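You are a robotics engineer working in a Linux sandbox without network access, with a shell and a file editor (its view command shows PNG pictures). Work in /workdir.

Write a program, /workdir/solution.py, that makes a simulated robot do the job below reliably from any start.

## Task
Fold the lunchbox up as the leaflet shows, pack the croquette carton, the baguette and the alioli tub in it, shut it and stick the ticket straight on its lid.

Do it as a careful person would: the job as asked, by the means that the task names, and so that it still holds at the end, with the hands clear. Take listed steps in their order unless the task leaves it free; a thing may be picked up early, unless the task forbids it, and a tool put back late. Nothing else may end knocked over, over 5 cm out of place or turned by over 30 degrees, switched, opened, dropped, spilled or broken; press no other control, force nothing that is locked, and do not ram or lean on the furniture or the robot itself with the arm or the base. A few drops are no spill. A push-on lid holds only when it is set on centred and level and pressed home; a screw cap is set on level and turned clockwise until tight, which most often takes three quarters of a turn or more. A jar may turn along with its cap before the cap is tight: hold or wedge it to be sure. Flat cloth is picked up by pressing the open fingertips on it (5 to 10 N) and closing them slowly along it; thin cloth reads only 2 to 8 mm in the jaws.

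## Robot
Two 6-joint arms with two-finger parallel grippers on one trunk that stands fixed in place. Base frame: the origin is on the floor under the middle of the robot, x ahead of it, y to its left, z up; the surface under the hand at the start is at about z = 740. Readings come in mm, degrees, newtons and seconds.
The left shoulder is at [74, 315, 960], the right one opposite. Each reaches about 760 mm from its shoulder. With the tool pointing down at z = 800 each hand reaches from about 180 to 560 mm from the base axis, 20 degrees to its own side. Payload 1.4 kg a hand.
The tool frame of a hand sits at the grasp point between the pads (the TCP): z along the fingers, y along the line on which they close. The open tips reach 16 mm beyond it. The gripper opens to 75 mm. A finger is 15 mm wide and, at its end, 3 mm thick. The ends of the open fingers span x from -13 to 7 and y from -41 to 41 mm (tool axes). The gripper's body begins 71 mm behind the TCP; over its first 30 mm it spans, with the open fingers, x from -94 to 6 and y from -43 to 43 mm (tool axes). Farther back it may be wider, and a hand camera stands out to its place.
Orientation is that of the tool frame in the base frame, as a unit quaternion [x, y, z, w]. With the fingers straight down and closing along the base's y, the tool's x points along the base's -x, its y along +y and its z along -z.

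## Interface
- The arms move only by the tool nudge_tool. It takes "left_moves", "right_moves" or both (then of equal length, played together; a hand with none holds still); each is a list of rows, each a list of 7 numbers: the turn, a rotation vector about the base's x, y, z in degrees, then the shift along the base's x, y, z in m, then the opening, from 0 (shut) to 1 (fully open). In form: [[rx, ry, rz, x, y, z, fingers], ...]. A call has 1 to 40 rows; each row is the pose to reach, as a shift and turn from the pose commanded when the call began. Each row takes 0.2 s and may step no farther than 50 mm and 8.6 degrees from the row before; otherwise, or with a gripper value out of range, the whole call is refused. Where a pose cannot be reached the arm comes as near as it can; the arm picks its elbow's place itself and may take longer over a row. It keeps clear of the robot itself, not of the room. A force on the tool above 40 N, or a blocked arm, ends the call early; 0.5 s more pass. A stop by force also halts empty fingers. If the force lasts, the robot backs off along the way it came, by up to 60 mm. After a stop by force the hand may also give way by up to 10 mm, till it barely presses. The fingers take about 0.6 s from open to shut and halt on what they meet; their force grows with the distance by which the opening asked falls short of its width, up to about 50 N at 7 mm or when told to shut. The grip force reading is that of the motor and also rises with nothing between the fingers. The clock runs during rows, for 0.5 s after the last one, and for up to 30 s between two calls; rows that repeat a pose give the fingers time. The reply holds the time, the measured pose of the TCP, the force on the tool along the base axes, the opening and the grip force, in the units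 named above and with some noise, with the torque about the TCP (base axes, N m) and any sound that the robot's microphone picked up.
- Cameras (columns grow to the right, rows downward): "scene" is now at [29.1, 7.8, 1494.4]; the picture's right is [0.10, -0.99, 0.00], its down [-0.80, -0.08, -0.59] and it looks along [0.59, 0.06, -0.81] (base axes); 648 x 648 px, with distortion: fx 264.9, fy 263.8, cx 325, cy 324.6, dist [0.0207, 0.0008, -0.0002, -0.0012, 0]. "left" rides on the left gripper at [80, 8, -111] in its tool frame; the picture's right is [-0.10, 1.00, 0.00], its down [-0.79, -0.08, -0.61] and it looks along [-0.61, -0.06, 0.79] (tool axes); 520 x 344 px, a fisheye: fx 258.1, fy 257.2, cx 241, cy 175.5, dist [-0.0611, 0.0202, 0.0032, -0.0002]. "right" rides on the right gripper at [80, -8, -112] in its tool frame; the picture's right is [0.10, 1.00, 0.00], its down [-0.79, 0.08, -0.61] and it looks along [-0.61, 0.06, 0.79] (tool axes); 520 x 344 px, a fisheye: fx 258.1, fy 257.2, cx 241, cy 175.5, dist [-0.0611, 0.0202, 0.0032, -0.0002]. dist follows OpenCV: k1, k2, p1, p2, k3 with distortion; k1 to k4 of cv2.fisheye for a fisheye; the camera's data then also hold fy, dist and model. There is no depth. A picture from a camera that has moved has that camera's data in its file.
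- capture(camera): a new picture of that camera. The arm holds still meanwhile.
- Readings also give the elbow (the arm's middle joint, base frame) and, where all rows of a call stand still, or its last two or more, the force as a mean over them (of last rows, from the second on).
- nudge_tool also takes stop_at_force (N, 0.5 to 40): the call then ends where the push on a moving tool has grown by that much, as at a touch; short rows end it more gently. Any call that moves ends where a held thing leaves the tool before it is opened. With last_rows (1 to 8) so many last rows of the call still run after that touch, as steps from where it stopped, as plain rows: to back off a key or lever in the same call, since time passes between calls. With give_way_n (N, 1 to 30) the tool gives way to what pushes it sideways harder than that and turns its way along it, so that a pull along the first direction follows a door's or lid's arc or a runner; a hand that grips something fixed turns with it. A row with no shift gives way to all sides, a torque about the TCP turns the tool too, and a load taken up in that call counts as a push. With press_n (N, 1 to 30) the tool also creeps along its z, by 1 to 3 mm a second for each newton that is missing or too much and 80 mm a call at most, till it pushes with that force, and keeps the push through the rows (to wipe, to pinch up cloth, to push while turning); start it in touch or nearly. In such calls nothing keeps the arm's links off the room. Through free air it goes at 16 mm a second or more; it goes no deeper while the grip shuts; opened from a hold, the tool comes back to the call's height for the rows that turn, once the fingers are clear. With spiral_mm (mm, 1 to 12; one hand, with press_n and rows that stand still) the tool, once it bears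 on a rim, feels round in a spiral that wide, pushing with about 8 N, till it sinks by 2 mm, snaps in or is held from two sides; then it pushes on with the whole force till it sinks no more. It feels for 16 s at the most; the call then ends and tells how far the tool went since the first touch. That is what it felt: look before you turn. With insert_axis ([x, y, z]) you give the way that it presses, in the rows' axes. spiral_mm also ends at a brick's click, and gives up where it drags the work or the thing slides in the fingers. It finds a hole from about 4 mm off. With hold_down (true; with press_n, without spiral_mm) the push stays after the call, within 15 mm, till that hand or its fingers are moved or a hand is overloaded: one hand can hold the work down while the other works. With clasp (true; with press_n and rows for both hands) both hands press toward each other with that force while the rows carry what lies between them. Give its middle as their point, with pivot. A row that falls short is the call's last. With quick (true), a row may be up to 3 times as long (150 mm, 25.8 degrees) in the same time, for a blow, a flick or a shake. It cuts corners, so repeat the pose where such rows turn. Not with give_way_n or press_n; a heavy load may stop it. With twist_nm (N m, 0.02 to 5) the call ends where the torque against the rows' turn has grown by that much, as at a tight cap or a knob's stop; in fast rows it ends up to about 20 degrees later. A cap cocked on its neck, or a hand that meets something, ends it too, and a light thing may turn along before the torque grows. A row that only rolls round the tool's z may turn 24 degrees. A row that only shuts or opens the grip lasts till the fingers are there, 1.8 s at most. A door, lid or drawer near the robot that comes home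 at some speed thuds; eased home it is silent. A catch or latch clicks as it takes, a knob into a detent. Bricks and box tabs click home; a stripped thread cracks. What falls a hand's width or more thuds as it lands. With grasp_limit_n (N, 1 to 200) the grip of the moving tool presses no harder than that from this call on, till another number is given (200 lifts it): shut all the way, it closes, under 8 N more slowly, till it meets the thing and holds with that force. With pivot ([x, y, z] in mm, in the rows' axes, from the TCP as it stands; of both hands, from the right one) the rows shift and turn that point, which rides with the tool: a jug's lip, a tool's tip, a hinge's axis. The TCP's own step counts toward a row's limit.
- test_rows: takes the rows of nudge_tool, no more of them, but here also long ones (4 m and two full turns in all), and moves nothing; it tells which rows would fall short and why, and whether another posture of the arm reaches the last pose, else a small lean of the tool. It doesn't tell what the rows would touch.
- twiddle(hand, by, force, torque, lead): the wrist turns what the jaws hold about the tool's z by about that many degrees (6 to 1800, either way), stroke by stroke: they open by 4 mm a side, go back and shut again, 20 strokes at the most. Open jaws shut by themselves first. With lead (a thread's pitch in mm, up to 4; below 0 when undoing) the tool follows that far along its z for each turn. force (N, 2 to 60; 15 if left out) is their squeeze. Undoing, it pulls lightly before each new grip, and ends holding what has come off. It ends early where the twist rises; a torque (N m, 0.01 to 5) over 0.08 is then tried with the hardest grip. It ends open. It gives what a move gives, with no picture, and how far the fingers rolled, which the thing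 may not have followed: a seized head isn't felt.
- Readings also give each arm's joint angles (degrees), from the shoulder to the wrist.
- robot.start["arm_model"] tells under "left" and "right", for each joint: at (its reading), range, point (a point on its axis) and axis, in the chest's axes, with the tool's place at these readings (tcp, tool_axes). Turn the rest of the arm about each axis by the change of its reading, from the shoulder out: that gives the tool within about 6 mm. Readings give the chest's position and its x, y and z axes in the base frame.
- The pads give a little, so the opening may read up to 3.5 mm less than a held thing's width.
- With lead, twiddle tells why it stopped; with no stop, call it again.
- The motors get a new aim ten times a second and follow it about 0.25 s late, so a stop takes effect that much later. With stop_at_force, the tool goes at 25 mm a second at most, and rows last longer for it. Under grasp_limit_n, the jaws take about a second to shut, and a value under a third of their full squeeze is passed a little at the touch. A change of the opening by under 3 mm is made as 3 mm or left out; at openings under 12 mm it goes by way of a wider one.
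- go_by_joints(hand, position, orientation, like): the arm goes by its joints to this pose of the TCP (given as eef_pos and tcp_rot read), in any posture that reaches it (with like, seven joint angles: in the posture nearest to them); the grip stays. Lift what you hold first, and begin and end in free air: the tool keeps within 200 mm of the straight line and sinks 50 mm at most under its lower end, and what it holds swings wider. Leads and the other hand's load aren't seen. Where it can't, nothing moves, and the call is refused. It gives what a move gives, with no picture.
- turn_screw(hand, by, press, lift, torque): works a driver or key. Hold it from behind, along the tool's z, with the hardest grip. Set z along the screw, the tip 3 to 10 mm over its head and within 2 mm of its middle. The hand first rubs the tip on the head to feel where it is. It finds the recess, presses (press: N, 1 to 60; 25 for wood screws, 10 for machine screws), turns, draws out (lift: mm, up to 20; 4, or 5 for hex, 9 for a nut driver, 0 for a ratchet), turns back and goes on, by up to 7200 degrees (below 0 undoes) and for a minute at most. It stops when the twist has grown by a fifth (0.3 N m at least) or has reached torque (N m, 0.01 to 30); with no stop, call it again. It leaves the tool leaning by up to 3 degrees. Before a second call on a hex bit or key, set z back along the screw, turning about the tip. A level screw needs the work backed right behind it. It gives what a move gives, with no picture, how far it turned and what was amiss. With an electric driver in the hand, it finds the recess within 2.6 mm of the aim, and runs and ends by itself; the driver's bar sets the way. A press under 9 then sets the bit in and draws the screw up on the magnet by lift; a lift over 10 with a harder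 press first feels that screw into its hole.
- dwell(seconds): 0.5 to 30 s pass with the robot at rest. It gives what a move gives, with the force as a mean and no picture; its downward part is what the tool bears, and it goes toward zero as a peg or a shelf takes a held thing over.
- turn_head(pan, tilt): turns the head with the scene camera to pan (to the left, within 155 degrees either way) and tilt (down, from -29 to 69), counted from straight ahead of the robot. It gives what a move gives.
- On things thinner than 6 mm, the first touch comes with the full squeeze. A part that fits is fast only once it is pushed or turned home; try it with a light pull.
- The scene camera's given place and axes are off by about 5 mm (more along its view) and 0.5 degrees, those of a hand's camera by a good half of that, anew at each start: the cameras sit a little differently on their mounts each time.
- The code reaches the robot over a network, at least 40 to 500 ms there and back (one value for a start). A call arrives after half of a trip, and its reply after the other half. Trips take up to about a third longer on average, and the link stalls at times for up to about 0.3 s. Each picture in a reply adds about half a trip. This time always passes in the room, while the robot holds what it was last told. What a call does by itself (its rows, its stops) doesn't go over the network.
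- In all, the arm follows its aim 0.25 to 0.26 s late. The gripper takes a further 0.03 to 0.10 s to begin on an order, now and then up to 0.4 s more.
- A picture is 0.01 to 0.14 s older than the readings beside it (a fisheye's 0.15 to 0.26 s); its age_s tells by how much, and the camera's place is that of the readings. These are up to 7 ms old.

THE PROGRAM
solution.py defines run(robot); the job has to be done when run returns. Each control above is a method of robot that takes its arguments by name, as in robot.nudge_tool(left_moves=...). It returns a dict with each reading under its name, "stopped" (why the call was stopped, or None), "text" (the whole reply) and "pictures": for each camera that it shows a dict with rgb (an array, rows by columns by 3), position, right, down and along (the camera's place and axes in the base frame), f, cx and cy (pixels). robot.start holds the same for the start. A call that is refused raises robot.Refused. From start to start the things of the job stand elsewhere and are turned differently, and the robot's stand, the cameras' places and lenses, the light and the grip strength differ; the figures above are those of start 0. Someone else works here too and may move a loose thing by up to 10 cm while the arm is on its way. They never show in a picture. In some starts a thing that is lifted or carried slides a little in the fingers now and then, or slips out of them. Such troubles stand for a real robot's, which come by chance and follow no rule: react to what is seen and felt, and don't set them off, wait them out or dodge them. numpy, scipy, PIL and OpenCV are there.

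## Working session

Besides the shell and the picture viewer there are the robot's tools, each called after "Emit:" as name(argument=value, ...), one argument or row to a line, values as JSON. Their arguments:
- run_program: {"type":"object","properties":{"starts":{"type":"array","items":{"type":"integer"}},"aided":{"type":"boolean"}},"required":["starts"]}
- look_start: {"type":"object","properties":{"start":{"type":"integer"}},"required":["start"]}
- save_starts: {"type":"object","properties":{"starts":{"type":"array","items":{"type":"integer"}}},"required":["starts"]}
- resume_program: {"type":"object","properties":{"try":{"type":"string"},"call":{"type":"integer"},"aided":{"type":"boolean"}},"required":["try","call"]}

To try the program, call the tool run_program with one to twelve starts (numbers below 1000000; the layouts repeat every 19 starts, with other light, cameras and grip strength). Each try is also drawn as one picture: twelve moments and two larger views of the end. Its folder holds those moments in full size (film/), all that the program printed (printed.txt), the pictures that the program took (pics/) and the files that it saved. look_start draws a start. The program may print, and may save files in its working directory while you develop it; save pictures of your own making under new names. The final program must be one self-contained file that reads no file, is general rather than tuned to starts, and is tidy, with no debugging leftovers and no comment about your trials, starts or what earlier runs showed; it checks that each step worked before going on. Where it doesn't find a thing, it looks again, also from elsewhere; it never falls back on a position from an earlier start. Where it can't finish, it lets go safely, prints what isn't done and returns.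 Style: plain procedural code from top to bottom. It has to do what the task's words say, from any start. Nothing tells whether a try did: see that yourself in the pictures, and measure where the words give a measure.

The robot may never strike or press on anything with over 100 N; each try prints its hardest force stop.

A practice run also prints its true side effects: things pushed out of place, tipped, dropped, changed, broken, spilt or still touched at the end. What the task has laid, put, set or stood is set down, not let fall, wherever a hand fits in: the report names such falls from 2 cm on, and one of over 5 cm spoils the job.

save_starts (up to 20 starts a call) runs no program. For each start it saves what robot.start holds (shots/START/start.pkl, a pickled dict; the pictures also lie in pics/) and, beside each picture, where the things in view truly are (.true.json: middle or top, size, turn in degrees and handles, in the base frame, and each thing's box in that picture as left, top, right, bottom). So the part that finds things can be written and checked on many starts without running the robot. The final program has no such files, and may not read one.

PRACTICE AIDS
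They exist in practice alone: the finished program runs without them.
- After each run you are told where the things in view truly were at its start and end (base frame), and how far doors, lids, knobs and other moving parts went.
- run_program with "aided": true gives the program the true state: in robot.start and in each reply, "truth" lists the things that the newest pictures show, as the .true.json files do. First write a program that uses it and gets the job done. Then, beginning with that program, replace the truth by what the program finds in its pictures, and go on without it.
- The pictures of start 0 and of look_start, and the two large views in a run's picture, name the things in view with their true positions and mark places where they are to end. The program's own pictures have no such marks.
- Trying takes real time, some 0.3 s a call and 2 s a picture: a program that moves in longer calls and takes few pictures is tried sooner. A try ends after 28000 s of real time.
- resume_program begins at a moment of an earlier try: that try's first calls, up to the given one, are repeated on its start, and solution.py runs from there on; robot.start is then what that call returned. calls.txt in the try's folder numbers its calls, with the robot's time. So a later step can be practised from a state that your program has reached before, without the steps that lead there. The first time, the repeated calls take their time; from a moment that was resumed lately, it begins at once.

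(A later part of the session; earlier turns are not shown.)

Emit:
run_program(
  starts=[126,132,134,136,137,138,139,140,141,142],
  aided=true,
)

```text
start 126: the program ran to its end; ended at 1404 s after 956 calls; force stops 0; side effects: none; picture: runs/107_start126/film.png
truly, at the start (base frame, mm): lunchbox middle [314.0, -50.0, 741.0], turned -73.0 degrees; croquette carton middle [390.0, 237.0, 756.0], turned 104.0 degrees; lunchbox inside top [318.0, -49.0, 743.0], turned -73.0 degrees; baguette middle [579.0, 191.0, 755.0], turned 179.0 degrees; alioli tub middle [527.0, 262.0, 762.0], turned 164.0 degrees; ticket middle [551.0, -406.0, 815.0], turned -118.0 degrees; lunchbox right outer wall middle [354.0, -179.0, 741.0], turned to 0.0 degrees (shut 90.0, open 0.0); lunchbox right front ear middle [264.0, -198.0, 741.0], turned to -0.0 degrees (shut 90.0, open 0.0); lunchbox front wall middle [226.0, -77.0, 741.0], turned to 0.0 degrees (shut 90.0, open 0.0); lunchbox right wall top middle [364.0, -212.0, 741.0], turned to 0.0 degrees (shut 90.0, open 0.0); lunchbox right back ear middle [439.0, -145.0, 741.0], turned to 0.0 degrees (shut 90.0, open 0.0); lunchbox back wall middle [404.0, -23.0, 741.0], turned to -0.0 degrees (shut 90.0, open 0.0); lunchbox right inner wall middle [374.0, -245.0, 741.0], turned to 0.0 degrees (shut 90.0, open 0.0); lunchbox left outer wall middle [275.0, 79.0, 741.0], turned to 0.0 degrees (shut 90.0, open 0.0); lunchbox left front ear middle [190.0, 45.0, 741.0], turned to -0.0 degrees (shut 90.0, open 0.0); lunchbox right lid wing middle [525.0, -107.0, 741.0], turned to 0.0 degrees (shut 90.0, open 0.0)
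truly, at the end (base frame, mm): ticket middle [392.0, -12.0, 804.0], turned -90.0 degrees; label feeder middle [589.0, -426.0, 777.0], turned -118.0 degrees; lunchbox right wall top middle [395.0, -90.0, 804.0], turned to 90.8 degrees (shut 90.0, open 0.0); lunchbox left wall top middle [392.0, 110.0, 804.0], turned to 90.5 degrees (shut 90.0, open 0.0); lunchbox right outer wall middle [395.0, -93.0, 773.0], turned to 89.6 degrees (shut 90.0, open 0.0); lunchbox left outer wall middle [392.0, 114.0, 773.0], turned to 89.6 degrees (shut 90.0, open 0.0); lunchbox right inner wall middle [394.0, -86.0, 773.0], turned to 88.6 degrees (shut 90.0, open 0.0); lunchbox right lid wing middle [395.0, -82.0, 779.0], turned to 89.1 degrees (shut 90.0, open 0.0); lunchbox left inner wall middle [392.0, 107.0, 773.0], turned to 88.9 degrees (shut 90.0, open 0.0); lunchbox left lid wing middle [392.0, 103.0, 779.0], turned to 89.1 degrees (shut 90.0, open 0.0)
truly, parts that move: lunchbox right outer wall turns from 90 (shut) to 0 (open) degrees: 0 at the start, 0 to 90.4 on the way, 89.6 at the end; lunchbox right front ear turns from 90 (shut) to 0 (open) degrees: -0 at the start, -0 to 172 on the way, 89.5 at the end; lunchbox front wall turns from 90 (shut) to 0 (open) degrees: 0 at the start, 0 to 117.7 on the way, 89.3 at the end; lunchbox right wall top turns from 90 (shut) to 0 (open) degrees: 0 at the start, 0 to 99.7 on the way, 90.8 at the end; lunchbox right back ear turns from 90 (shut) to 0 (open) degrees: 0 at the start, 0 to 172 on the way, 89.5 at the end; lunchbox back wall turns from 90 (shut) to 0 (open) degrees: -0 at the start, -0 to 91.2 on the way, 91.1 at the end; lunchbox right inner wall turns from 90 (shut) to 0 (open) degrees: 0 at the start, 0 to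 103.9 on the way, 88.6 at the end; lunchbox left outer wall turns from 90 (shut) to 0 (open) degrees: 0 at the start, 0 to 90.4 on the way, 89.6 at the end
#72 make room: the croquette carton has moved
#350 crease the front wall: the lunchbox has moved

start 132: the program ran to its end; ended at 1378 s after 1083 calls; force stops 0; side effects: none; picture: runs/107_start132/film.png
truly, at the start (base frame, mm): lunchbox middle [356.0, -50.0, 741.0], turned -95.0 degrees; croquette carton middle [543.0, 220.0, 756.0], turned -140.0 degrees; lunchbox inside top [360.0, -51.0, 743.0], turned -95.0 degrees; baguette middle [365.0, 292.0, 755.0], turned 95.0 degrees; alioli tub middle [737.0, 324.0, 762.0], turned 120.0 degrees; ticket middle [438.0, -430.0, 815.0], turned -116.0 degrees; lunchbox front wall middle [264.0, -43.0, 741.0], turned to 0.0 degrees (shut 90.0, open 0.0); lunchbox right outer wall middle [345.0, -185.0, 741.0], turned to 0.0 degrees (shut 90.0, open 0.0); lunchbox right front ear middle [254.0, -170.0, 741.0], turned to -0.0 degrees (shut 90.0, open 0.0); lunchbox back wall middle [449.0, -58.0, 741.0], turned to -0.0 degrees (shut 90.0, open 0.0); lunchbox right wall top middle [342.0, -220.0, 741.0], turned to 0.0 degrees (shut 90.0, open 0.0); lunchbox right back ear middle [437.0, -185.0, 741.0], turned to 0.0 degrees (shut 90.0, open 0.0); lunchbox right inner wall middle [339.0, -254.0, 741.0], turned to 0.0 degrees (shut 90.0, open 0.0); lunchbox left outer wall middle [368.0, 84.0, 741.0], turned to 0.0 degrees (shut 90.0, open 0.0); lunchbox left front ear middle [276.0, 84.0, 741.0], turned to -0.0 degrees (shut 90.0, open 0.0); lunchbox left back ear middle [459.0, 69.0, 741.0], turned to 0.0 degrees (shut 90.0, open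 0.0)
truly, at the end (base frame, mm): ticket middle [370.0, -16.0, 804.0], turned -90.0 degrees; label feeder middle [477.0, -448.0, 777.0], turned -116.0 degrees; lunchbox left wall top middle [370.0, 103.0, 805.0], turned to 90.0 degrees (shut 90.0, open 0.0); lunchbox right wall top middle [372.0, -97.0, 804.0], turned to 94.8 degrees (shut 90.0, open 0.0); lunchbox left outer wall middle [370.0, 107.0, 773.0], turned to 89.6 degrees (shut 90.0, open 0.0); lunchbox left inner wall middle [370.0, 100.0, 773.0], turned to 89.4 degrees (shut 90.0, open 0.0); lunchbox right outer wall middle [372.0, -100.0, 773.0], turned to 89.6 degrees (shut 90.0, open 0.0); lunchbox right inner wall middle [372.0, -93.0, 773.0], turned to 84.6 degrees (shut 90.0, open 0.0); lunchbox right lid wing middle [372.0, -89.0, 779.0], turned to 89.0 degrees (shut 90.0, open 0.0)
truly, parts that move: lunchbox front wall turns from 90 (shut) to 0 (open) degrees: 0 at the start, 0 to 130.1 on the way, 89.2 at the end; lunchbox right outer wall turns from 90 (shut) to 0 (open) degrees: 0 at the start, 0 to 90.4 on the way, 89.6 at the end; lunchbox right front ear turns from 90 (shut) to 0 (open) degrees: -0 at the start, -0 to 172 on the way, 89.5 at the end; lunchbox back wall turns from 90 (shut) to 0 (open) degrees: -0 at the start, -0 to 91.2 on the way, 91.2 at the end; lunchbox right wall top turns from 90 (shut) to 0 (open) degrees: 0 at the start, 0 to 99.1 on the way, 94.8 at the end; lunchbox right back ear turns from 90 (shut) to 0 (open) degrees: 0 at the start, 0 to 172 on the way, 89.5 at the end; lunchbox right inner wall turns from 90 (shut) to 0 (open) degrees: 0 at the start, 0 to 100.2 on the way, 84.6 at the end; lunchbox left outer wall turns from 90 (shut) to 0 (open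) degrees: 0 at the start, 0 to 90.4 on the way, 89.6 at the end
#646 pack the alioli tub: the alioli tub has moved
#885 crease the lid: the lid is caught

start 134: the program ran to its end; ended at 1676 s after 1020 calls; force stops 2, the hardest at 40 N; side effects: none; picture: runs/107_start134/film.png
truly, at the start (base frame, mm): lunchbox middle [303.0, 21.0, 741.0], turned -99.0 degrees; croquette carton middle [638.0, 239.0, 756.0], turned -94.0 degrees; lunchbox inside top [307.0, 20.0, 743.0], turned -99.0 degrees; baguette middle [487.0, 229.0, 755.0], turned -50.0 degrees; alioli tub middle [265.0, 286.0, 762.0], turned 88.0 degrees; ticket middle [372.0, -409.0, 815.0], turned -100.0 degrees; lunchbox left inner wall middle [334.0, 222.0, 741.0], turned to 0.0 degrees (shut 90.0, open 0.0); lunchbox left wall top middle [329.0, 188.0, 741.0], turned to 0.0 degrees (shut 90.0, open 0.0); lunchbox left outer wall middle [323.0, 154.0, 741.0], turned to 0.0 degrees (shut 90.0, open 0.0); lunchbox left front ear middle [232.0, 160.0, 741.0], turned to -0.0 degrees (shut 90.0, open 0.0); lunchbox right outer wall middle [282.0, -113.0, 741.0], turned to 0.0 degrees (shut 90.0, open 0.0); lunchbox right front ear middle [193.0, -91.0, 741.0], turned to -0.0 degrees (shut 90.0, open 0.0); lunchbox right wall top middle [277.0, -147.0, 741.0], turned to 0.0 degrees (shut 90.0, open 0.0); lunchbox left back ear middle [413.0, 133.0, 741.0], turned to 0.0 degrees (shut 90.0, open 0.0); lunchbox front wall middle [211.0, 35.0, 741.0], turned to 0.0 degrees (shut 90.0, open 0.0); lunchbox right inner wall middle [272.0, -181.0, 741.0], turned to 0.0 degrees (shut 90.0, open 0.0)
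truly, at the end (base frame, mm): ticket middle [392.0, -28.0, 804.0], turned -87.0 degrees; label feeder middle [414.0, -417.0, 777.0], turned -100.0 degrees; lunchbox right wall top middle [398.0, -106.0, 805.0], turned to 89.2 degrees (shut 90.0, open 0.0); lunchbox left wall top middle [384.0, 94.0, 805.0], turned to 90.1 degrees (shut 90.0, open 0.0); lunchbox right outer wall middle [398.0, -109.0, 773.0], turned to 89.6 degrees (shut 90.0, open 0.0); lunchbox left outer wall middle [384.0, 97.0, 773.0], turned to 89.6 degrees (shut 90.0, open 0.0); lunchbox right inner wall middle [397.0, -102.0, 774.0], turned to 90.1 degrees (shut 90.0, open 0.0); lunchbox left inner wall middle [385.0, 90.0, 773.0], turned to 89.2 degrees (shut 90.0, open 0.0); lunchbox left lid wing middle [385.0, 86.0, 779.0], turned to 89.1 degrees (shut 90.0, open 0.0)
truly, parts that move: lunchbox left inner wall turns from 90 (shut) to 0 (open) degrees: 0 at the start, 0 to 99.8 on the way, 89.2 at the end; lunchbox left wall top turns from 90 (shut) to 0 (open) degrees: 0 at the start, 0 to 98.4 on the way, 90.1 at the end; lunchbox left outer wall turns from 90 (shut) to 0 (open) degrees: 0 at the start, 0 to 90.4 on the way, 89.6 at the end; lunchbox left front ear turns from 90 (shut) to 0 (open) degrees: -0 at the start, -4.8 to 172 on the way, 89.5 at the end; lunchbox right outer wall turns from 90 (shut) to 0 (open) degrees: 0 at the start, 0 to 90.4 on the way, 89.6 at the end; lunchbox right front ear turns from 90 (shut) to 0 (open) degrees: -0 at the start, -0 to 172 on the way, 89.5 at the end; lunchbox right wall top turns from 90 (shut) to 0 (open) degrees: 0 at the start, 0 to 99 on the way, 89.2 at the end; lunchbox left back ear turns from 90 (shut) to 0 (open) degrees: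 0 at the start, 0 to 172 on the way, 89.5 at the end
#581 pack the baguette: something slipped out of the fingers
#629 pack the baguette: something slipped out of the fingers
#944 shut the lid: it did not take

start 136: the program ran to its end; ended at 1206 s after 847 calls; force stops 0; side effects: none; picture: runs/107_start136/film.png
truly, at the start (base frame, mm): lunchbox middle [347.0, 22.0, 741.0], turned -98.0 degrees; croquette carton middle [558.0, 348.0, 756.0], turned -30.0 degrees; lunchbox inside top [351.0, 22.0, 743.0], turned -98.0 degrees; baguette middle [303.0, 404.0, 755.0], turned -124.0 degrees; alioli tub middle [431.0, 369.0, 762.0], turned 38.0 degrees; ticket middle [405.0, -327.0, 815.0], turned -75.0 degrees; lunchbox right front ear middle [238.0, -91.0, 741.0], turned to -0.0 degrees (shut 90.0, open 0.0); lunchbox front wall middle [255.0, 35.0, 741.0], turned to 0.0 degrees (shut 90.0, open 0.0); lunchbox right outer wall middle [328.0, -111.0, 741.0], turned to 0.0 degrees (shut 90.0, open 0.0); lunchbox right wall top middle [323.0, -146.0, 741.0], turned to 0.0 degrees (shut 90.0, open 0.0); lunchbox right inner wall middle [319.0, -180.0, 741.0], turned to 0.0 degrees (shut 90.0, open 0.0); lunchbox right back ear middle [420.0, -116.0, 741.0], turned to 0.0 degrees (shut 90.0, open 0.0); lunchbox back wall middle [439.0, 10.0, 741.0], turned to -0.0 degrees (shut 90.0, open 0.0); lunchbox left front ear middle [273.0, 161.0, 741.0], turned to -0.0 degrees (shut 90.0, open 0.0); lunchbox left outer wall middle [365.0, 156.0, 741.0], turned to 0.0 degrees (shut 90.0, open 0.0); lunchbox left wall top middle [370.0, 191.0, 741.0], turned to 0.0 degrees (shut 90.0, open 0.0)
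truly, at the end (base frame, mm): ticket middle [401.0, -12.0, 804.0], turned -88.0 degrees; label feeder middle [447.0, -316.0, 777.0], turned -75.0 degrees; lunchbox left wall top middle [395.0, 109.0, 805.0], turned to 89.3 degrees (shut 90.0, open 0.0); lunchbox right wall top middle [400.0, -92.0, 804.0], turned to 91.1 degrees (shut 90.0, open 0.0); lunchbox left outer wall middle [395.0, 112.0, 773.0], turned to 89.6 degrees (shut 90.0, open 0.0); lunchbox left inner wall middle [395.0, 105.0, 774.0], turned to 90.0 degrees (shut 90.0, open 0.0); lunchbox left lid wing middle [395.0, 101.0, 779.0], turned to 89.1 degrees (shut 90.0, open 0.0); lunchbox right outer wall middle [400.0, -95.0, 773.0], turned to 89.6 degrees (shut 90.0, open 0.0); lunchbox right inner wall middle [400.0, -88.0, 773.0], turned to 88.2 degrees (shut 90.0, open 0.0)
truly, parts that move: lunchbox right front ear turns from 90 (shut) to 0 (open) degrees: -0 at the start, -0 to 172 on the way, 89.5 at the end; lunchbox front wall turns from 90 (shut) to 0 (open) degrees: 0 at the start, 0 to 125.1 on the way, 89.3 at the end; lunchbox right outer wall turns from 90 (shut) to 0 (open) degrees: 0 at the start, 0 to 90.4 on the way, 89.6 at the end; lunchbox right wall top turns from 90 (shut) to 0 (open) degrees: 0 at the start, 0 to 99.7 on the way, 91.1 at the end; lunchbox right inner wall turns from 90 (shut) to 0 (open) degrees: 0 at the start, 0 to 97.3 on the way, 88.2 at the end; lunchbox right back ear turns from 90 (shut) to 0 (open) degrees: 0 at the start, 0 to 172 on the way, 89.6 at the end; lunchbox back wall turns from 90 (shut) to 0 (open) degrees: -0 at the start, -0 to 91.2 on the way, 91.1 at the end; lunchbox left front ear turns from 90 (shut) to 0 (open) degrees: -0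 at the start, -0 to 170.3 on the way, 89.5 at the end

start 137: the program ran to its end; ended at 1162 s after 862 calls; force stops 0; side effects: none; picture: runs/107_start137/film.png
truly, at the start (base frame, mm): lunchbox middle [444.0, -32.0, 741.0], turned -69.0 degrees; croquette carton middle [621.0, 348.0, 756.0], turned -4.0 degrees; lunchbox inside top [447.0, -30.0, 743.0], turned -69.0 degrees; baguette middle [476.0, 380.0, 755.0], turned -166.0 degrees; alioli tub middle [664.0, 527.0, 762.0], turned -119.0 degrees; ticket middle [428.0, -394.0, 815.0], turned -93.0 degrees; label feeder middle [471.0, -396.0, 777.0], turned -93.0 degrees; lunchbox right front ear middle [403.0, -183.0, 741.0], turned to -0.0 degrees (shut 90.0, open 0.0); lunchbox right inner wall middle [516.0, -223.0, 741.0], turned to 0.0 degrees (shut 90.0, open 0.0); lunchbox right wall top middle [504.0, -191.0, 741.0], turned to 0.0 degrees (shut 90.0, open 0.0); lunchbox right outer wall middle [492.0, -158.0, 741.0], turned to 0.0 degrees (shut 90.0, open 0.0); lunchbox front wall middle [357.0, -65.0, 741.0], turned to 0.0 degrees (shut 90.0, open 0.0)
truly, at the end (base frame, mm): ticket middle [382.0, -33.0, 804.0], turned -91.0 degrees; label feeder middle [471.0, -396.0, 777.0], turned -93.0 degrees; lunchbox right wall top middle [383.0, -113.0, 805.0], turned to 89.6 degrees (shut 90.0, open 0.0); lunchbox right outer wall middle [383.0, -116.0, 773.0], turned to 89.6 degrees (shut 90.0, open 0.0); lunchbox left wall top middle [384.0, 87.0, 805.0], turned to 90.0 degrees (shut 90.0, open 0.0); lunchbox right inner wall middle [383.0, -109.0, 774.0], turned to 89.7 degrees (shut 90.0, open 0.0); lunchbox right lid wing middle [384.0, -105.0, 779.0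], turned to 89.1 degrees (shut 90.0, open 0.0); lunchbox left outer wall middle [384.0, 91.0, 773.0], turned to 89.6 degrees (shut 90.0, open 0.0); lunchbox left inner wall middle [384.0, 84.0, 773.0], turned to 89.3 degrees (shut 90.0, open 0.0); lunchbox left lid wing middle [384.0, 80.0, 779.0], turned to 89.1 degrees (shut 90.0, open 0.0)
truly, parts that move: lunchbox right front ear turns from 90 (shut) to 0 (open) degrees: -0 at the start, -0 to 170.3 on the way, 89.5 at the end; lunchbox right inner wall turns from 90 (shut) to 0 (open) degrees: 0 at the start, 0 to 109 on the way, 89.7 at the end; lunchbox right wall top turns from 90 (shut) to 0 (open) degrees: 0 at the start, 0 to 99.7 on the way, 89.6 at the end; lunchbox right outer wall turns from 90 (shut) to 0 (open) degrees: 0 at the start, 0 to 90.4 on the way, 89.6 at the end; lunchbox front wall turns from 90 (shut) to 0 (open) degrees: 0 at the start, 0 to 124.6 on the way, 89.3 at the end; lunchbox left inner wall turns from 90 (shut) to 0 (open) degrees: 0 at the start, 0 to 105.7 on the way, 89.3 at the end; lunchbox left wall top turns from 90 (shut) to 0 (open) degrees: 0 at the start, 0 to 98.2 on the way, 90 at the end; lunchbox left outer wall turns from 90 (shut) to 0 (open) degrees: 0 at the start, 0 to 90.4 on the way, 89.6 at the end

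start 138: the program ran to its end; ended at 1306 s after 899 calls; force stops 0; side effects: none; picture: runs/107_start138/film.png
truly, at the start (base frame, mm): lunchbox middle [352.0, 15.0, 741.0], turned -94.0 degrees; croquette carton middle [649.0, 224.0, 756.0], turned -86.0 degrees; lunchbox inside top [356.0, 14.0, 743.0], turned -94.0 degrees; baguette middle [661.0, 353.0, 755.0], turned 151.0 degrees; alioli tub middle [465.0, 390.0, 762.0], turned 42.0 degrees; ticket middle [598.0, -298.0, 815.0], turned -98.0 degrees; lunchbox right front ear middle [252.0, -107.0, 741.0], turned to -0.0 degrees (shut 90.0, open 0.0); lunchbox right outer wall middle [343.0, -120.0, 741.0], turned to 0.0 degrees (shut 90.0, open 0.0); lunchbox front wall middle [260.0, 21.0, 741.0], turned to 0.0 degrees (shut 90.0, open 0.0); lunchbox right wall top middle [341.0, -155.0, 741.0], turned to 0.0 degrees (shut 90.0, open 0.0); lunchbox right inner wall middle [339.0, -189.0, 741.0], turned to 0.0 degrees (shut 90.0, open 0.0); lunchbox right back ear middle [435.0, -119.0, 741.0], turned to 0.0 degrees (shut 90.0, open 0.0); lunchbox back wall middle [445.0, 8.0, 741.0], turned to -0.0 degrees (shut 90.0, open 0.0); lunchbox left front ear middle [269.0, 148.0, 741.0], turned to -0.0 degrees (shut 90.0, open 0.0); lunchbox left outer wall middle [361.0, 149.0, 741.0], turned to 0.0 degrees (shut 90.0, open 0.0); lunchbox right lid wing middle [530.0, -113.0, 741.0], turned to 0.0 degrees (shut 90.0, open 0.0)
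truly, at the end (base frame, mm): ticket middle [399.0, -23.0, 804.0], turned -89.0 degrees; lunchbox left wall top middle [395.0, 98.0, 804.0], turned to 90.6 degrees (shut 90.0, open 0.0); lunchbox right wall top middle [401.0, -102.0, 805.0], turned to 89.8 degrees (shut 90.0, open 0.0); lunchbox left outer wall middle [395.0, 102.0, 773.0], turned to 89.6 degrees (shut 90.0, open 0.0); lunchbox right outer wall middle [401.0, -105.0, 773.0], turned to 89.6 degrees (shut 90.0, open 0.0); lunchbox left inner wall middle [395.0, 95.0, 773.0], turned to 88.8 degrees (shut 90.0, open 0.0); lunchbox right inner wall middle [401.0, -98.0, 774.0], turned to 89.6 degrees (shut 90.0, open 0.0); lunchbox left lid wing middle [395.0, 91.0, 779.0], turned to 89.1 degrees (shut 90.0, open 0.0)
truly, parts that move: lunchbox right front ear turns from 90 (shut) to 0 (open) degrees: -0 at the start, -0 to 172 on the way, 89.5 at the end; lunchbox right outer wall turns from 90 (shut) to 0 (open) degrees: 0 at the start, 0 to 90.4 on the way, 89.6 at the end; lunchbox front wall turns from 90 (shut) to 0 (open) degrees: 0 at the start, 0 to 123.2 on the way, 89.3 at the end; lunchbox right wall top turns from 90 (shut) to 0 (open) degrees: 0 at the start, 0 to 99.3 on the way, 89.8 at the end; lunchbox right inner wall turns from 90 (shut) to 0 (open) degrees: 0 at the start, 0 to 109.5 on the way, 89.6 at the end; lunchbox right back ear turns from 90 (shut) to 0 (open) degrees: 0 at the start, 0 to 172 on the way, 89.7 at the end; lunchbox back wall turns from 90 (shut) to 0 (open) degrees: -0 at the start, -0 to 91.2 on the way, 91 at the end; lunchbox left front ear turns from 90 (shut) to 0 (open) degrees: -0 at the start, -0 to 172 on the way, 89.5 at the end
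#505 pack the baguette: something slipped out of the fingers

start 139: the program ran to its end; ended at 923 s after 630 calls; force stops 0; side effects: none; picture: runs/107_start139/film.png
truly, at the start (base frame, mm): lunchbox middle [313.0, -139.0, 741.0], turned -78.0 degrees; croquette carton middle [693.0, 183.0, 756.0], turned -104.0 degrees; lunchbox inside top [317.0, -138.0, 743.0], turned -78.0 degrees; baguette middle [461.0, 197.0, 755.0], turned -85.0 degrees; alioli tub middle [425.0, 331.0, 762.0], turned 35.0 degrees; ticket middle [395.0, -450.0, 815.0], turned -113.0 degrees; lunchbox right outer wall middle [341.0, -271.0, 741.0], turned to 0.0 degrees (shut 90.0, open 0.0); lunchbox right back ear middle [429.0, -245.0, 741.0], turned to 0.0 degrees (shut 90.0, open 0.0); lunchbox back wall middle [404.0, -120.0, 741.0], turned to -0.0 degrees (shut 90.0, open 0.0); lunchbox right wall top middle [348.0, -305.0, 741.0], turned to 0.0 degrees (shut 90.0, open 0.0); lunchbox right front ear middle [249.0, -282.0, 741.0], turned to -0.0 degrees (shut 90.0, open 0.0); lunchbox front wall middle [222.0, -158.0, 741.0], turned to 0.0 degrees (shut 90.0, open 0.0); lunchbox right inner wall middle [355.0, -339.0, 741.0], turned to 0.0 degrees (shut 90.0, open 0.0); lunchbox right lid wing middle [518.0, -215.0, 741.0], turned to 0.0 degrees (shut 90.0, open 0.0); lunchbox lid middle [494.0, -102.0, 741.0], turned to -0.0 degrees (shut 90.0, open 0.0); lunchbox left outer wall middle [286.0, -7.0, 741.0], turned to 0.0 degrees (shut 90.0, open 0.0)
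truly, at the end (base frame, mm): lunchbox middle [383.0, 19.0, 741.0], turned -84.0 degrees; croquette carton middle [693.0, 183.0, 756.0], turned -104.0 degrees; lunchbox inside top [387.0, 20.0, 743.0], turned -84.0 degrees; baguette middle [491.0, 485.0, 755.0], turned 1.0 degrees; alioli tub middle [425.0, 331.0, 762.0], turned 35.0 degrees; ticket middle [395.0, -450.0, 815.0], turned -113.0 degrees; label feeder middle [435.0, -467.0, 777.0], turned -113.0 degrees; lunchbox left inner wall middle [361.0, 222.0, 742.0], turned to -0.0 degrees (shut 90.0, open 0.0); lunchbox left wall top middle [364.0, 188.0, 742.0], turned to 0.1 degrees (shut 90.0, open 0.0); lunchbox left front ear middle [286.0, 137.0, 762.0], turned to 0.2 degrees (shut 90.0, open 0.0); lunchbox right inner wall middle [405.0, -184.0, 742.0], turned to -0.0 degrees (shut 90.0, open 0.0); lunchbox right front ear middle [314.0, -117.0, 763.0], turned to 0.8 degrees (shut 90.0, open 0.0); lunchbox left outer wall middle [368.0, 153.0, 742.0], turned to 0.0 degrees (shut 90.0, open 0.0); lunchbox right wall top middle [401.0, -150.0, 742.0], turned to 0.1 degrees (shut 90.0, open 0.0); lunchbox left back ear middle [444.0, 133.0, 780.0], turned to 77.2 degrees (shut 90.0, open 0.0); lunchbox right outer wall middle [398.0, -115.0, 742.0], turned to 0.0 degrees (shut 90.0, open 0.0)
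truly, parts that move: lunchbox right outer wall turns from 90 (shut) to 0 (open) degrees: 0 at the start, 0 to 0.1 on the way, 0 at the end; lunchbox right back ear turns from 90 (shut) to 0 (open) degrees: 0 at the start, 0 to 172 on the way, 90.5 at the end; lunchbox back wall turns from 90 (shut) to 0 (open) degrees: -0 at the start, -0 to 90.4 on the way, 31.9 at the end; lunchbox right wall top turns from 90 (shut) to 0 (open) degrees: 0 at the start, 0 to 0.1 on the way, 0.1 at the end; lunchbox right front ear turns from 90 (shut) to 0 (open) degrees: -0 at the start, -0 to 11.8 on the way, 0.8 at the end; lunchbox front wall turns from 90 (shut) to 0 (open) degrees: 0 at the start, 0 to 82.9 on the way, 43.7 at the end; lunchbox right inner wall turns from 90 (shut) to 0 (open) degrees: 0 at the start, 0 to 0 on the way, -0 at the end; lunchbox right lid wing turns from 90 (shut) to 0 (open) degrees: 0 at the start, 0 to 0 on the way, 0 at the end
#299 crease the front wall: the fingers missed the front wall's edge
#343 fold the right front ear: it did not take
#373 fold the right front ear: it did not take
#417 fold the right front ear: it did not take
#461 fold the right front ear: it did not take
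#505 fold the right front ear: it did not take
#535 fold the right front ear: it did not take
#579 fold the right front ear: it did not take
#623 fold the right front ear: it did not take
#623 Not done: fold the right front ear, fold the left front ear, crease the left side, crease the right side, close the right side, close the left side, pack the baguette, pack the croquette carton, pack the alioli tub, fold the lid's flaps, crease the lid, shut the lid, stick the ticket on, press the lid home

start 140: the program ran to its end; ended at 1069 s after 820 calls; force stops 0; side effects: none; picture: runs/107_start140/film.png
truly, at the start (base frame, mm): lunchbox middle [400.0, -27.0, 741.0], turned -106.0 degrees; croquette carton middle [625.0, 211.0, 756.0], turned 168.0 degrees; lunchbox inside top [404.0, -28.0, 743.0], turned -106.0 degrees; baguette middle [545.0, 323.0, 755.0], turned 168.0 degrees; alioli tub middle [486.0, 490.0, 762.0], turned -43.0 degrees; ticket middle [486.0, -320.0, 815.0], turned -81.0 degrees; lunchbox right front ear middle [277.0, -124.0, 741.0], turned to -0.0 degrees (shut 90.0, open 0.0); lunchbox front wall middle [311.0, -1.0, 741.0], turned to 0.0 degrees (shut 90.0, open 0.0); lunchbox right outer wall middle [363.0, -157.0, 741.0], turned to 0.0 degrees (shut 90.0, open 0.0); lunchbox right wall top middle [354.0, -190.0, 741.0], turned to 0.0 degrees (shut 90.0, open 0.0); lunchbox right inner wall middle [344.0, -223.0, 741.0], turned to 0.0 degrees (shut 90.0, open 0.0); lunchbox right back ear middle [453.0, -174.0, 741.0], turned to 0.0 degrees (shut 90.0, open 0.0); lunchbox back wall middle [490.0, -52.0, 741.0], turned to -0.0 degrees (shut 90.0, open 0.0); lunchbox left front ear middle [347.0, 121.0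, 741.0], turned to -0.0 degrees (shut 90.0, open 0.0); lunchbox left outer wall middle [437.0, 103.0, 741.0], turned to 0.0 degrees (shut 90.0, open 0.0); lunchbox right lid wing middle [547.0, -189.0, 741.0], turned to 0.0 degrees (shut 90.0, open 0.0)
truly, at the end (base frame, mm): ticket middle [403.0, -8.0, 804.0], turned -90.0 degrees; label feeder middle [528.0, -314.0, 777.0], turned -81.0 degrees; lunchbox left wall top middle [396.0, 113.0, 805.0], turned to 90.2 degrees (shut 90.0, open 0.0); lunchbox right wall top middle [401.0, -88.0, 805.0], turned to 89.8 degrees (shut 90.0, open 0.0); lunchbox left outer wall middle [396.0, 116.0, 773.0], turned to 89.6 degrees (shut 90.0, open 0.0); lunchbox left inner wall middle [396.0, 109.0, 773.0], turned to 89.2 degrees (shut 90.0, open 0.0); lunchbox left lid wing middle [396.0, 105.0, 779.0], turned to 89.1 degrees (shut 90.0, open 0.0); lunchbox right outer wall middle [401.0, -91.0, 773.0], turned to 89.6 degrees (shut 90.0, open 0.0); lunchbox right inner wall middle [401.0, -84.0, 774.0], turned to 89.6 degrees (shut 90.0, open 0.0)
truly, parts that move: lunchbox right front ear turns from 90 (shut) to 0 (open) degrees: -0 at the start, -0 to 172 on the way, 89.5 at the end; lunchbox front wall turns from 90 (shut) to 0 (open) degrees: 0 at the start, 0 to 123.3 on the way, 89.3 at the end; lunchbox right outer wall turns from 90 (shut) to 0 (open) degrees: 0 at the start, 0 to 90.4 on the way, 89.6 at the end; lunchbox right wall top turns from 90 (shut) to 0 (open) degrees: 0 at the start, 0 to 99.6 on the way, 89.8 at the end; lunchbox right inner wall turns from 90 (shut) to 0 (open) degrees: 0 at the start, 0 to 107.5 on the way, 89.6 at the end; lunchbox right back ear turns from 90 (shut) to 0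 (open) degrees: 0 at the start, 0 to 172 on the way, 89.6 at the end; lunchbox back wall turns from 90 (shut) to 0 (open) degrees: -0 at the start, -0 to 91.2 on the way, 91.1 at the end; lunchbox left front ear turns from 90 (shut) to 0 (open) degrees: -0 at the start, -0 to 172 on the way, 89.5 at the end

start 141: the program ran to its end; ended at 1407 s after 938 calls; force stops 0; side effects: none; picture: runs/107_start141/film.png
truly, at the start (base frame, mm): lunchbox middle [432.0, -19.0, 741.0], turned -64.0 degrees; croquette carton middle [712.0, 230.0, 756.0], turned -166.0 degrees; lunchbox inside top [435.0, -17.0, 743.0], turned -64.0 degrees; baguette middle [501.0, 314.0, 755.0], turned -2.0 degrees; alioli tub middle [672.0, 366.0, 762.0], turned -1.0 degrees; ticket middle [652.0, -394.0, 815.0], turned -103.0 degrees; lunchbox front wall middle [348.0, -59.0, 741.0], turned to 0.0 degrees (shut 90.0, open 0.0); lunchbox right front ear middle [404.0, -173.0, 741.0], turned to -0.0 degrees (shut 90.0, open 0.0); lunchbox left front ear middle [294.0, 57.0, 741.0], turned to -0.0 degrees (shut 90.0, open 0.0); lunchbox right outer wall middle [490.0, -140.0, 741.0], turned to 0.0 degrees (shut 90.0, open 0.0); lunchbox right wall top middle [505.0, -172.0, 741.0], turned to 0.0 degrees (shut 90.0, open 0.0); lunchbox left outer wall middle [373.0, 103.0, 741.0], turned to 0.0 degrees (shut 90.0, open 0.0); lunchbox right inner wall middle [520.0, -203.0, 741.0], turned to 0.0 degrees (shut 90.0, open 0.0); lunchbox back wall middle [516.0, 22.0, 741.0], turned to -0.0 degrees (shut 90.0, open 0.0); lunchbox left wall top middle [358.0, 134.0, 741.0], turned to 0.0 degrees (shut 90.0, open 0.0); lunchbox right back ear middle [569.0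, -94.0, 741.0], turned to 0.0 degrees (shut 90.0, open 0.0)
truly, at the end (base frame, mm): ticket middle [395.0, -33.0, 804.0], turned -89.0 degrees; lunchbox right wall top middle [392.0, -111.0, 805.0], turned to 89.7 degrees (shut 90.0, open 0.0); lunchbox left wall top middle [392.0, 89.0, 804.0], turned to 90.6 degrees (shut 90.0, open 0.0); lunchbox right outer wall middle [392.0, -115.0, 773.0], turned to 89.6 degrees (shut 90.0, open 0.0); lunchbox right inner wall middle [392.0, -108.0, 774.0], turned to 89.6 degrees (shut 90.0, open 0.0); lunchbox left outer wall middle [392.0, 92.0, 773.0], turned to 89.6 degrees (shut 90.0, open 0.0); lunchbox left inner wall middle [392.0, 85.0, 773.0], turned to 88.8 degrees (shut 90.0, open 0.0); lunchbox left lid wing middle [392.0, 81.0, 779.0], turned to 89.1 degrees (shut 90.0, open 0.0)
truly, parts that move: lunchbox front wall turns from 90 (shut) to 0 (open) degrees: 0 at the start, 0 to 122.5 on the way, 89.4 at the end; lunchbox right front ear turns from 90 (shut) to 0 (open) degrees: -0 at the start, -0 to 172 on the way, 89.5 at the end; lunchbox left front ear turns from 90 (shut) to 0 (open) degrees: -0 at the start, -0 to 172 on the way, 89.5 at the end; lunchbox right outer wall turns from 90 (shut) to 0 (open) degrees: 0 at the start, 0 to 90.4 on the way, 89.6 at the end; lunchbox right wall top turns from 90 (shut) to 0 (open) degrees: 0 at the start, 0 to 99 on the way, 89.7 at the end; lunchbox left outer wall turns from 90 (shut) to 0 (open) degrees: 0 at the start, 0 to 90.4 on the way, 89.6 at the end; lunchbox right inner wall turns from 90 (shut) to 0 (open) degrees: 0 at the start, 0 to 104.8 on the way, 89.6 at the end; lunchbox back wall turns from 90 (shut) to 0 (open) degrees: -0 at the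 start, -0 to 91.2 on the way, 91 at the end

start 142: the program ran to its end; ended at 1105 s after 831 calls; force stops 1, the hardest at 40 N; side effects: none; picture: runs/107_start142/film.png
truly, at the start (base frame, mm): lunchbox middle [322.0, -9.0, 741.0], turned -73.0 degrees; croquette carton middle [490.0, 334.0, 756.0], turned -24.0 degrees; lunchbox inside top [326.0, -7.0, 743.0], turned -73.0 degrees; baguette middle [499.0, 514.0, 755.0], turned 124.0 degrees; alioli tub middle [621.0, 377.0, 762.0], turned -119.0 degrees; ticket middle [533.0, -311.0, 815.0], turned -74.0 degrees; lunchbox front wall middle [234.0, -36.0, 741.0], turned to 0.0 degrees (shut 90.0, open 0.0); lunchbox left front ear middle [197.0, 87.0, 741.0], turned to -0.0 degrees (shut 90.0, open 0.0); lunchbox right front ear middle [272.0, -157.0, 741.0], turned to -0.0 degrees (shut 90.0, open 0.0); lunchbox left outer wall middle [283.0, 121.0, 741.0], turned to 0.0 degrees (shut 90.0, open 0.0); lunchbox right outer wall middle [362.0, -138.0, 741.0], turned to 0.0 degrees (shut 90.0, open 0.0); lunchbox back wall middle [411.0, 19.0, 741.0], turned to -0.0 degrees (shut 90.0, open 0.0); lunchbox left wall top middle [273.0, 154.0, 741.0], turned to 0.0 degrees (shut 90.0, open 0.0); lunchbox right wall top middle [372.0, -171.0, 741.0], turned to 0.0 degrees (shut 90.0, open 0.0); lunchbox left back ear middle [373.0, 140.0, 741.0], turned to 0.0 degrees (shut 90.0, open 0.0); lunchbox right back ear middle [447.0, -104.0, 741.0], turned to 0.0 degrees (shut 90.0, open 0.0)
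truly, at the end (base frame, mm): ticket middle [394.0, -25.0, 804.0], turned -90.0 degrees; lunchbox right wall top middle [391.0, -104.0, 805.0], turned to 88.9 degrees (shut 90.0, open 0.0); lunchbox left wall top middle [390.0, 97.0, 805.0], turned to 89.4 degrees (shut 90.0, open 0.0); lunchbox right outer wall middle [391.0, -107.0, 773.0], turned to 89.6 degrees (shut 90.0, open 0.0); label feeder middle [574.0, -299.0, 777.0], turned -74.0 degrees; lunchbox left outer wall middle [390.0, 100.0, 773.0], turned to 89.6 degrees (shut 90.0, open 0.0); lunchbox right inner wall middle [391.0, -100.0, 774.0], turned to 90.4 degrees (shut 90.0, open 0.0); lunchbox left inner wall middle [390.0, 93.0, 774.0], turned to 89.9 degrees (shut 90.0, open 0.0); lunchbox left lid wing middle [390.0, 89.0, 779.0], turned to 89.1 degrees (shut 90.0, open 0.0)
truly, parts that move: lunchbox front wall turns from 90 (shut) to 0 (open) degrees: 0 at the start, 0 to 125.1 on the way, 89.2 at the end; lunchbox left front ear turns from 90 (shut) to 0 (open) degrees: -0 at the start, -0 to 172 on the way, 89.5 at the end; lunchbox right front ear turns from 90 (shut) to 0 (open) degrees: -0 at the start, -0 to 172 on the way, 89.5 at the end; lunchbox left outer wall turns from 90 (shut) to 0 (open) degrees: 0 at the start, 0 to 90.4 on the way, 89.6 at the end; lunchbox right outer wall turns from 90 (shut) to 0 (open) degrees: 0 at the start, 0 to 90.4 on the way, 89.6 at the end; lunchbox back wall turns from 90 (shut) to 0 (open) degrees: -0 at the start, -0 to 91.2 on the way, 91.2 at the end; lunchbox left wall top turns from 90 (shut) to 0 (open) degrees: 0 at the start, 0 to 98.9 on the way, 89.4 at the end; lunchbox right wall top turns from 90 (shut) to 0 (open) degrees: 0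 at the start, 0 to 99.7 on the way, 88.9 at the end
```

```bash
cd /workdir; python3 tmp/lg.py 107_start139 7 70 | cut -c1-170; python3 tmp/lg.py 107_start139 8 8 | cut -c1-170
```

```text
## 107_start139
===== 7 crease the front wall #200
pinched #209 l [-92,85,0]e[-2,1,-2] r0F[-3,1,23] g 68.3 | [0,1,0]
tipped #210 l [-90,85,7]e[1,0,-2] r1F[-3,0,20] g 67.8 | [0,1,0] front13
tipped #211 l [-86,84,15]e[2,-1,-2] r1F[-3,2,20] g 66.6 | back38 front28
look e16 #217 [403,-4,1] moved [1,1,0] q0.87 | ERR [-1,0,0] front8
pinched #226 l [-91,84,1]e[-2,0,-2] r0F[-3,0,22] g 68.0 | back.
tipped #227 l [-89,84,8]e[0,0,-2] r1F[-3,0,19] g 67.5 | front19
tipped #228 l [-87,83,15]e[0,-1,-3] r0F[-3,0,19] g 60.5 | [3,0,0] front28
>> #229 stopped in row 2 (left hand): the held thing left the tool; the commanded pose is now the measured one
tipped #231 l [-70,81,2]e[10,-3,-21] r3F[-2,1,14] g 0.0 | back35 base5 front5
look e17 #237 [414,-4,-3] moved [11,0,-4] q0.87 | ERR [-1,0,0] front8 base.
pinched #247 l [-92,83,1]e[-3,0,-2] r0F[-3,0,23] g 67.5 | back.
tipped #248 l [-89,83,7]e[1,0,-2] r1F[-3,0,21] g 67.2 | front20
tipped #249 l [-87,82,15]e[0,-1,-3] r0F[-4,0,20] g 60.8 | [2,-1,0] front27
tipped #250 l [-82,83,21]e[-1,0,-2] r1F[-4,0,20] g 58.0 | [2,0,0] back34 front41
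look e18 #256 [415,-4,-3] moved [2,0,0] q0.87 | ERR [0,0,0] front18
pinched #263 l [-90,83,2]e[-5,-1,-2] r0F[-2,1,23] g 67.5 | back.
tipped #264 l [-88,82,8]e[-1,-1,-2] r0F[-2,0,19] g 64.4 | [1,0,0] front29
tipped #265 l [-84,82,15]e[0,-1,-2] r1F[-3,0,20] g 59.9 | [1,0,0] back34 front46
tipped #266 l [-78,82,21]e[0,-1,-3] r1F[-3,-1,20] g 56.0 | [2,-1,0] front61
look e19 #272 [417,-5,-4] moved [2,-1,0] q0.87 | ERR [0,0,0] front31
look e20 #278 [417,-4,-4] q0.89 | ERR [0,0,0]
slid #282 l [13,135,3]e[4,-2,0] r1F[4,-1,9] g 0.0 r [10,-136,3]e[1,0,0] r0F[2,-2,9] g 0.0 | [10,-3,-2]
look e21 #287 [409,-3,-2] moved [8,-3,-2] q0.87 | ERR [0,0,0]
look e22 #292 [409,-2,-2] q0.89 | ERR [-1,0,0]
anchored #293 r [14,-81,3]e[-6,-1,-2] r1F[0,0,15] g 9.5 | [15,-3,4] back37
pinched #299 l [-80,84,1]e[2,0,-2] r1F[-1,1,21] g 49.8 | [15,-3,4] front38
!! crease the front wall: the fingers missed the front wall's edge
guess #312 0.07217257 0.48704663212435234 | [25,0,0] base21 front44 back.
guess #312 0.062250167 0.45951859956236324 | [-11,0,1]
guess #312 0.062250167 0.45951859956236324 | [-11,0,1]
guess #312 0.061109684 0.6904761904761905 | [-2,1,0]
guess #312 0.05988936 0.5468549422336328 | [19,0,1]
survey e23 #312 [417,-10,-1] moved [8,-7,1] q0.69 | ERR [2,-1,0] front+38 base-8 back25 base13 front82 RBE93
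## 107_start139
===== 8 fold the right front ear #312
look e24 #317 [414,-9,-1] moved [-3,0,0] q0.68 | ERR [0,0,0] base-3 back31 base18 front82
slid #321 l [15,136,4]e[6,-1,1] r1F[6,0,10] g 0.0 r [12,-134,3]e[3,1,0] r1F[4,-1,9] g 0.0 | [14,-1,-1]
look e25 #326 [381,-2,-1] moved [13,-2,-1] q0.59 | ERR [0,0,0] base.
look e26 #331 [381,-2,-1] q0.63 | ERR [0,0,0]
anchored #332 l [20,61,4]e[0,3,-1] r1F[2,-1,16] g 9.8 | [1,0,0] back26 front43 LBE81
swept #338 r [-62,-71,44]e[-8,6,-1] r2F[-2,-3,0] g 44.5 | [1,0,0]
clamped #339 r [-61,-70,45]e[-1,2,0] r0F[4,3,-1] g 0.0 | [1,0,0]
```

```bash
cd /workdir && python3 tmp/lg.py 107_start132 12 70 | tail -n 19 | cut -c1-150; python3 tmp/lg.py 107_start134 14 200 | grep -B2 -A3 "left the tool" | cut -c1-150 | grep -v "^guess\|^survey"
```

```text
tight #430 l [27,101,14]e[1,1,2] r1F[-3,3,11] g 2.2 | [1,0,0] LI3 LO29 LT20 RI5 RT19 back. front. LBE. RFE.
carried #431 l [23,99,14]e[-3,0,3] r0F[-3,0,10] g 2.2 r [29,-104,30]e[-3,-4,-4] r1F[-2,-2,1] g 2.2 | [-3,-2,0]
look e36 #435 [391,-1,0] moved [-2,-1,0] q0.93 | ERR [1,1,0] left back ear-7 left outer+5 left top-7 left inner+8 right inner+6 right top-5 back88 fro
roll 20 #444 r [20,-148,87]e[0,1,0] r1F[0,-1,-1] g 0.0 | [0,-1,0] LI3 LO29 LT20 RI6 RO55 RT24 back. front. LBE. RFE.
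roll 28 #447 r [21,-117,101]e[1,3,2] r1F[1,-1,-1] g 0.0 | [0,-1,0] RO73
roll 40 #450 r [19,-97,94]e[-1,-2,-1] r1F[-1,-3,0] g 19.7 | [0,-1,0] RO90 RT29
roll 65 #452 r [18,-101,81]e[-2,-8,-3] r1F[-2,-3,2] g 44.6 | RI14 RT50
roll 90 #454 r [18,-99,67]e[-2,-5,-4] r1F[1,-2,4] g 59.7 | RT79
roll 115 #456 r [16,-86,51]e[-4,7,-4] r2F[-1,-2,3] g 53.7 | RT98
roll 140 #458 r [21,-87,46]e[1,4,6] r1F[-1,2,3] g 37.8 | RI26
roll 150 #460 r [23,-94,28]e[3,-2,-1] r1F[0,1,3] g 37.5 | RI50
roll 158 #462 r [19,-89,19]e[-1,3,1] r1F[1,1,2] g 31.9 | back88 RI56
>> #463 heard: click, click
>> #463 stopped in row 8 (right hand): the held thing left the tool; the commanded pose is now the measured one
squeezed #466 r [23,-99,19]e[3,1,2] r1F[-2,-2,4] g 8.6 | [2,1,1] RI100 RT80
pressed #467 r [21,-100,16]e[1,0,3] r1F[-2,-1,19] g 9.2 | [2,1,1]
eased #468 r [20,-99,14]e[0,0,1] r0F[-1,-1,20] g 13.2 | [2,1,1] RI90 RT90
pressed #469 r [20,-100,14]e[0,-1,1] r1F[0,-1,18] g 8.9 | [2,1,1]
look e37 #474 [393,0,0] moved [2,1,1] q0.92 | ERR [0,0,0] left back ear-7 left outer+5 left top-7 right front ear-3 left inner+8 front90 LBE82 LI11 LO
gripped #577 l [-37,504,7]e[0,0,0] r0F[2,1,0] g 38.2 3.8 |
lifted #578 l [-38,507,64]e[3,3,1] r1F[1,0,-2] g 38.2 |
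>> #580 stopped in row 13 (left hand): the held thing left the tool; the commanded pose is now the measured one
!! pack the baguette: something slipped out of the fingers
--
lifted #621 l [-18,348,62]e[4,1,0] r1F[-1,0,-2] g 37.4 |
look e53 #627 [401,-1,1] q0.88 | ERR [0,0,0] right top+4
>> #628 stopped in row 5 (left hand): the held thing left the tool; the commanded pose is now the measured one
!! pack the baguette: something slipped out of the fingers
```

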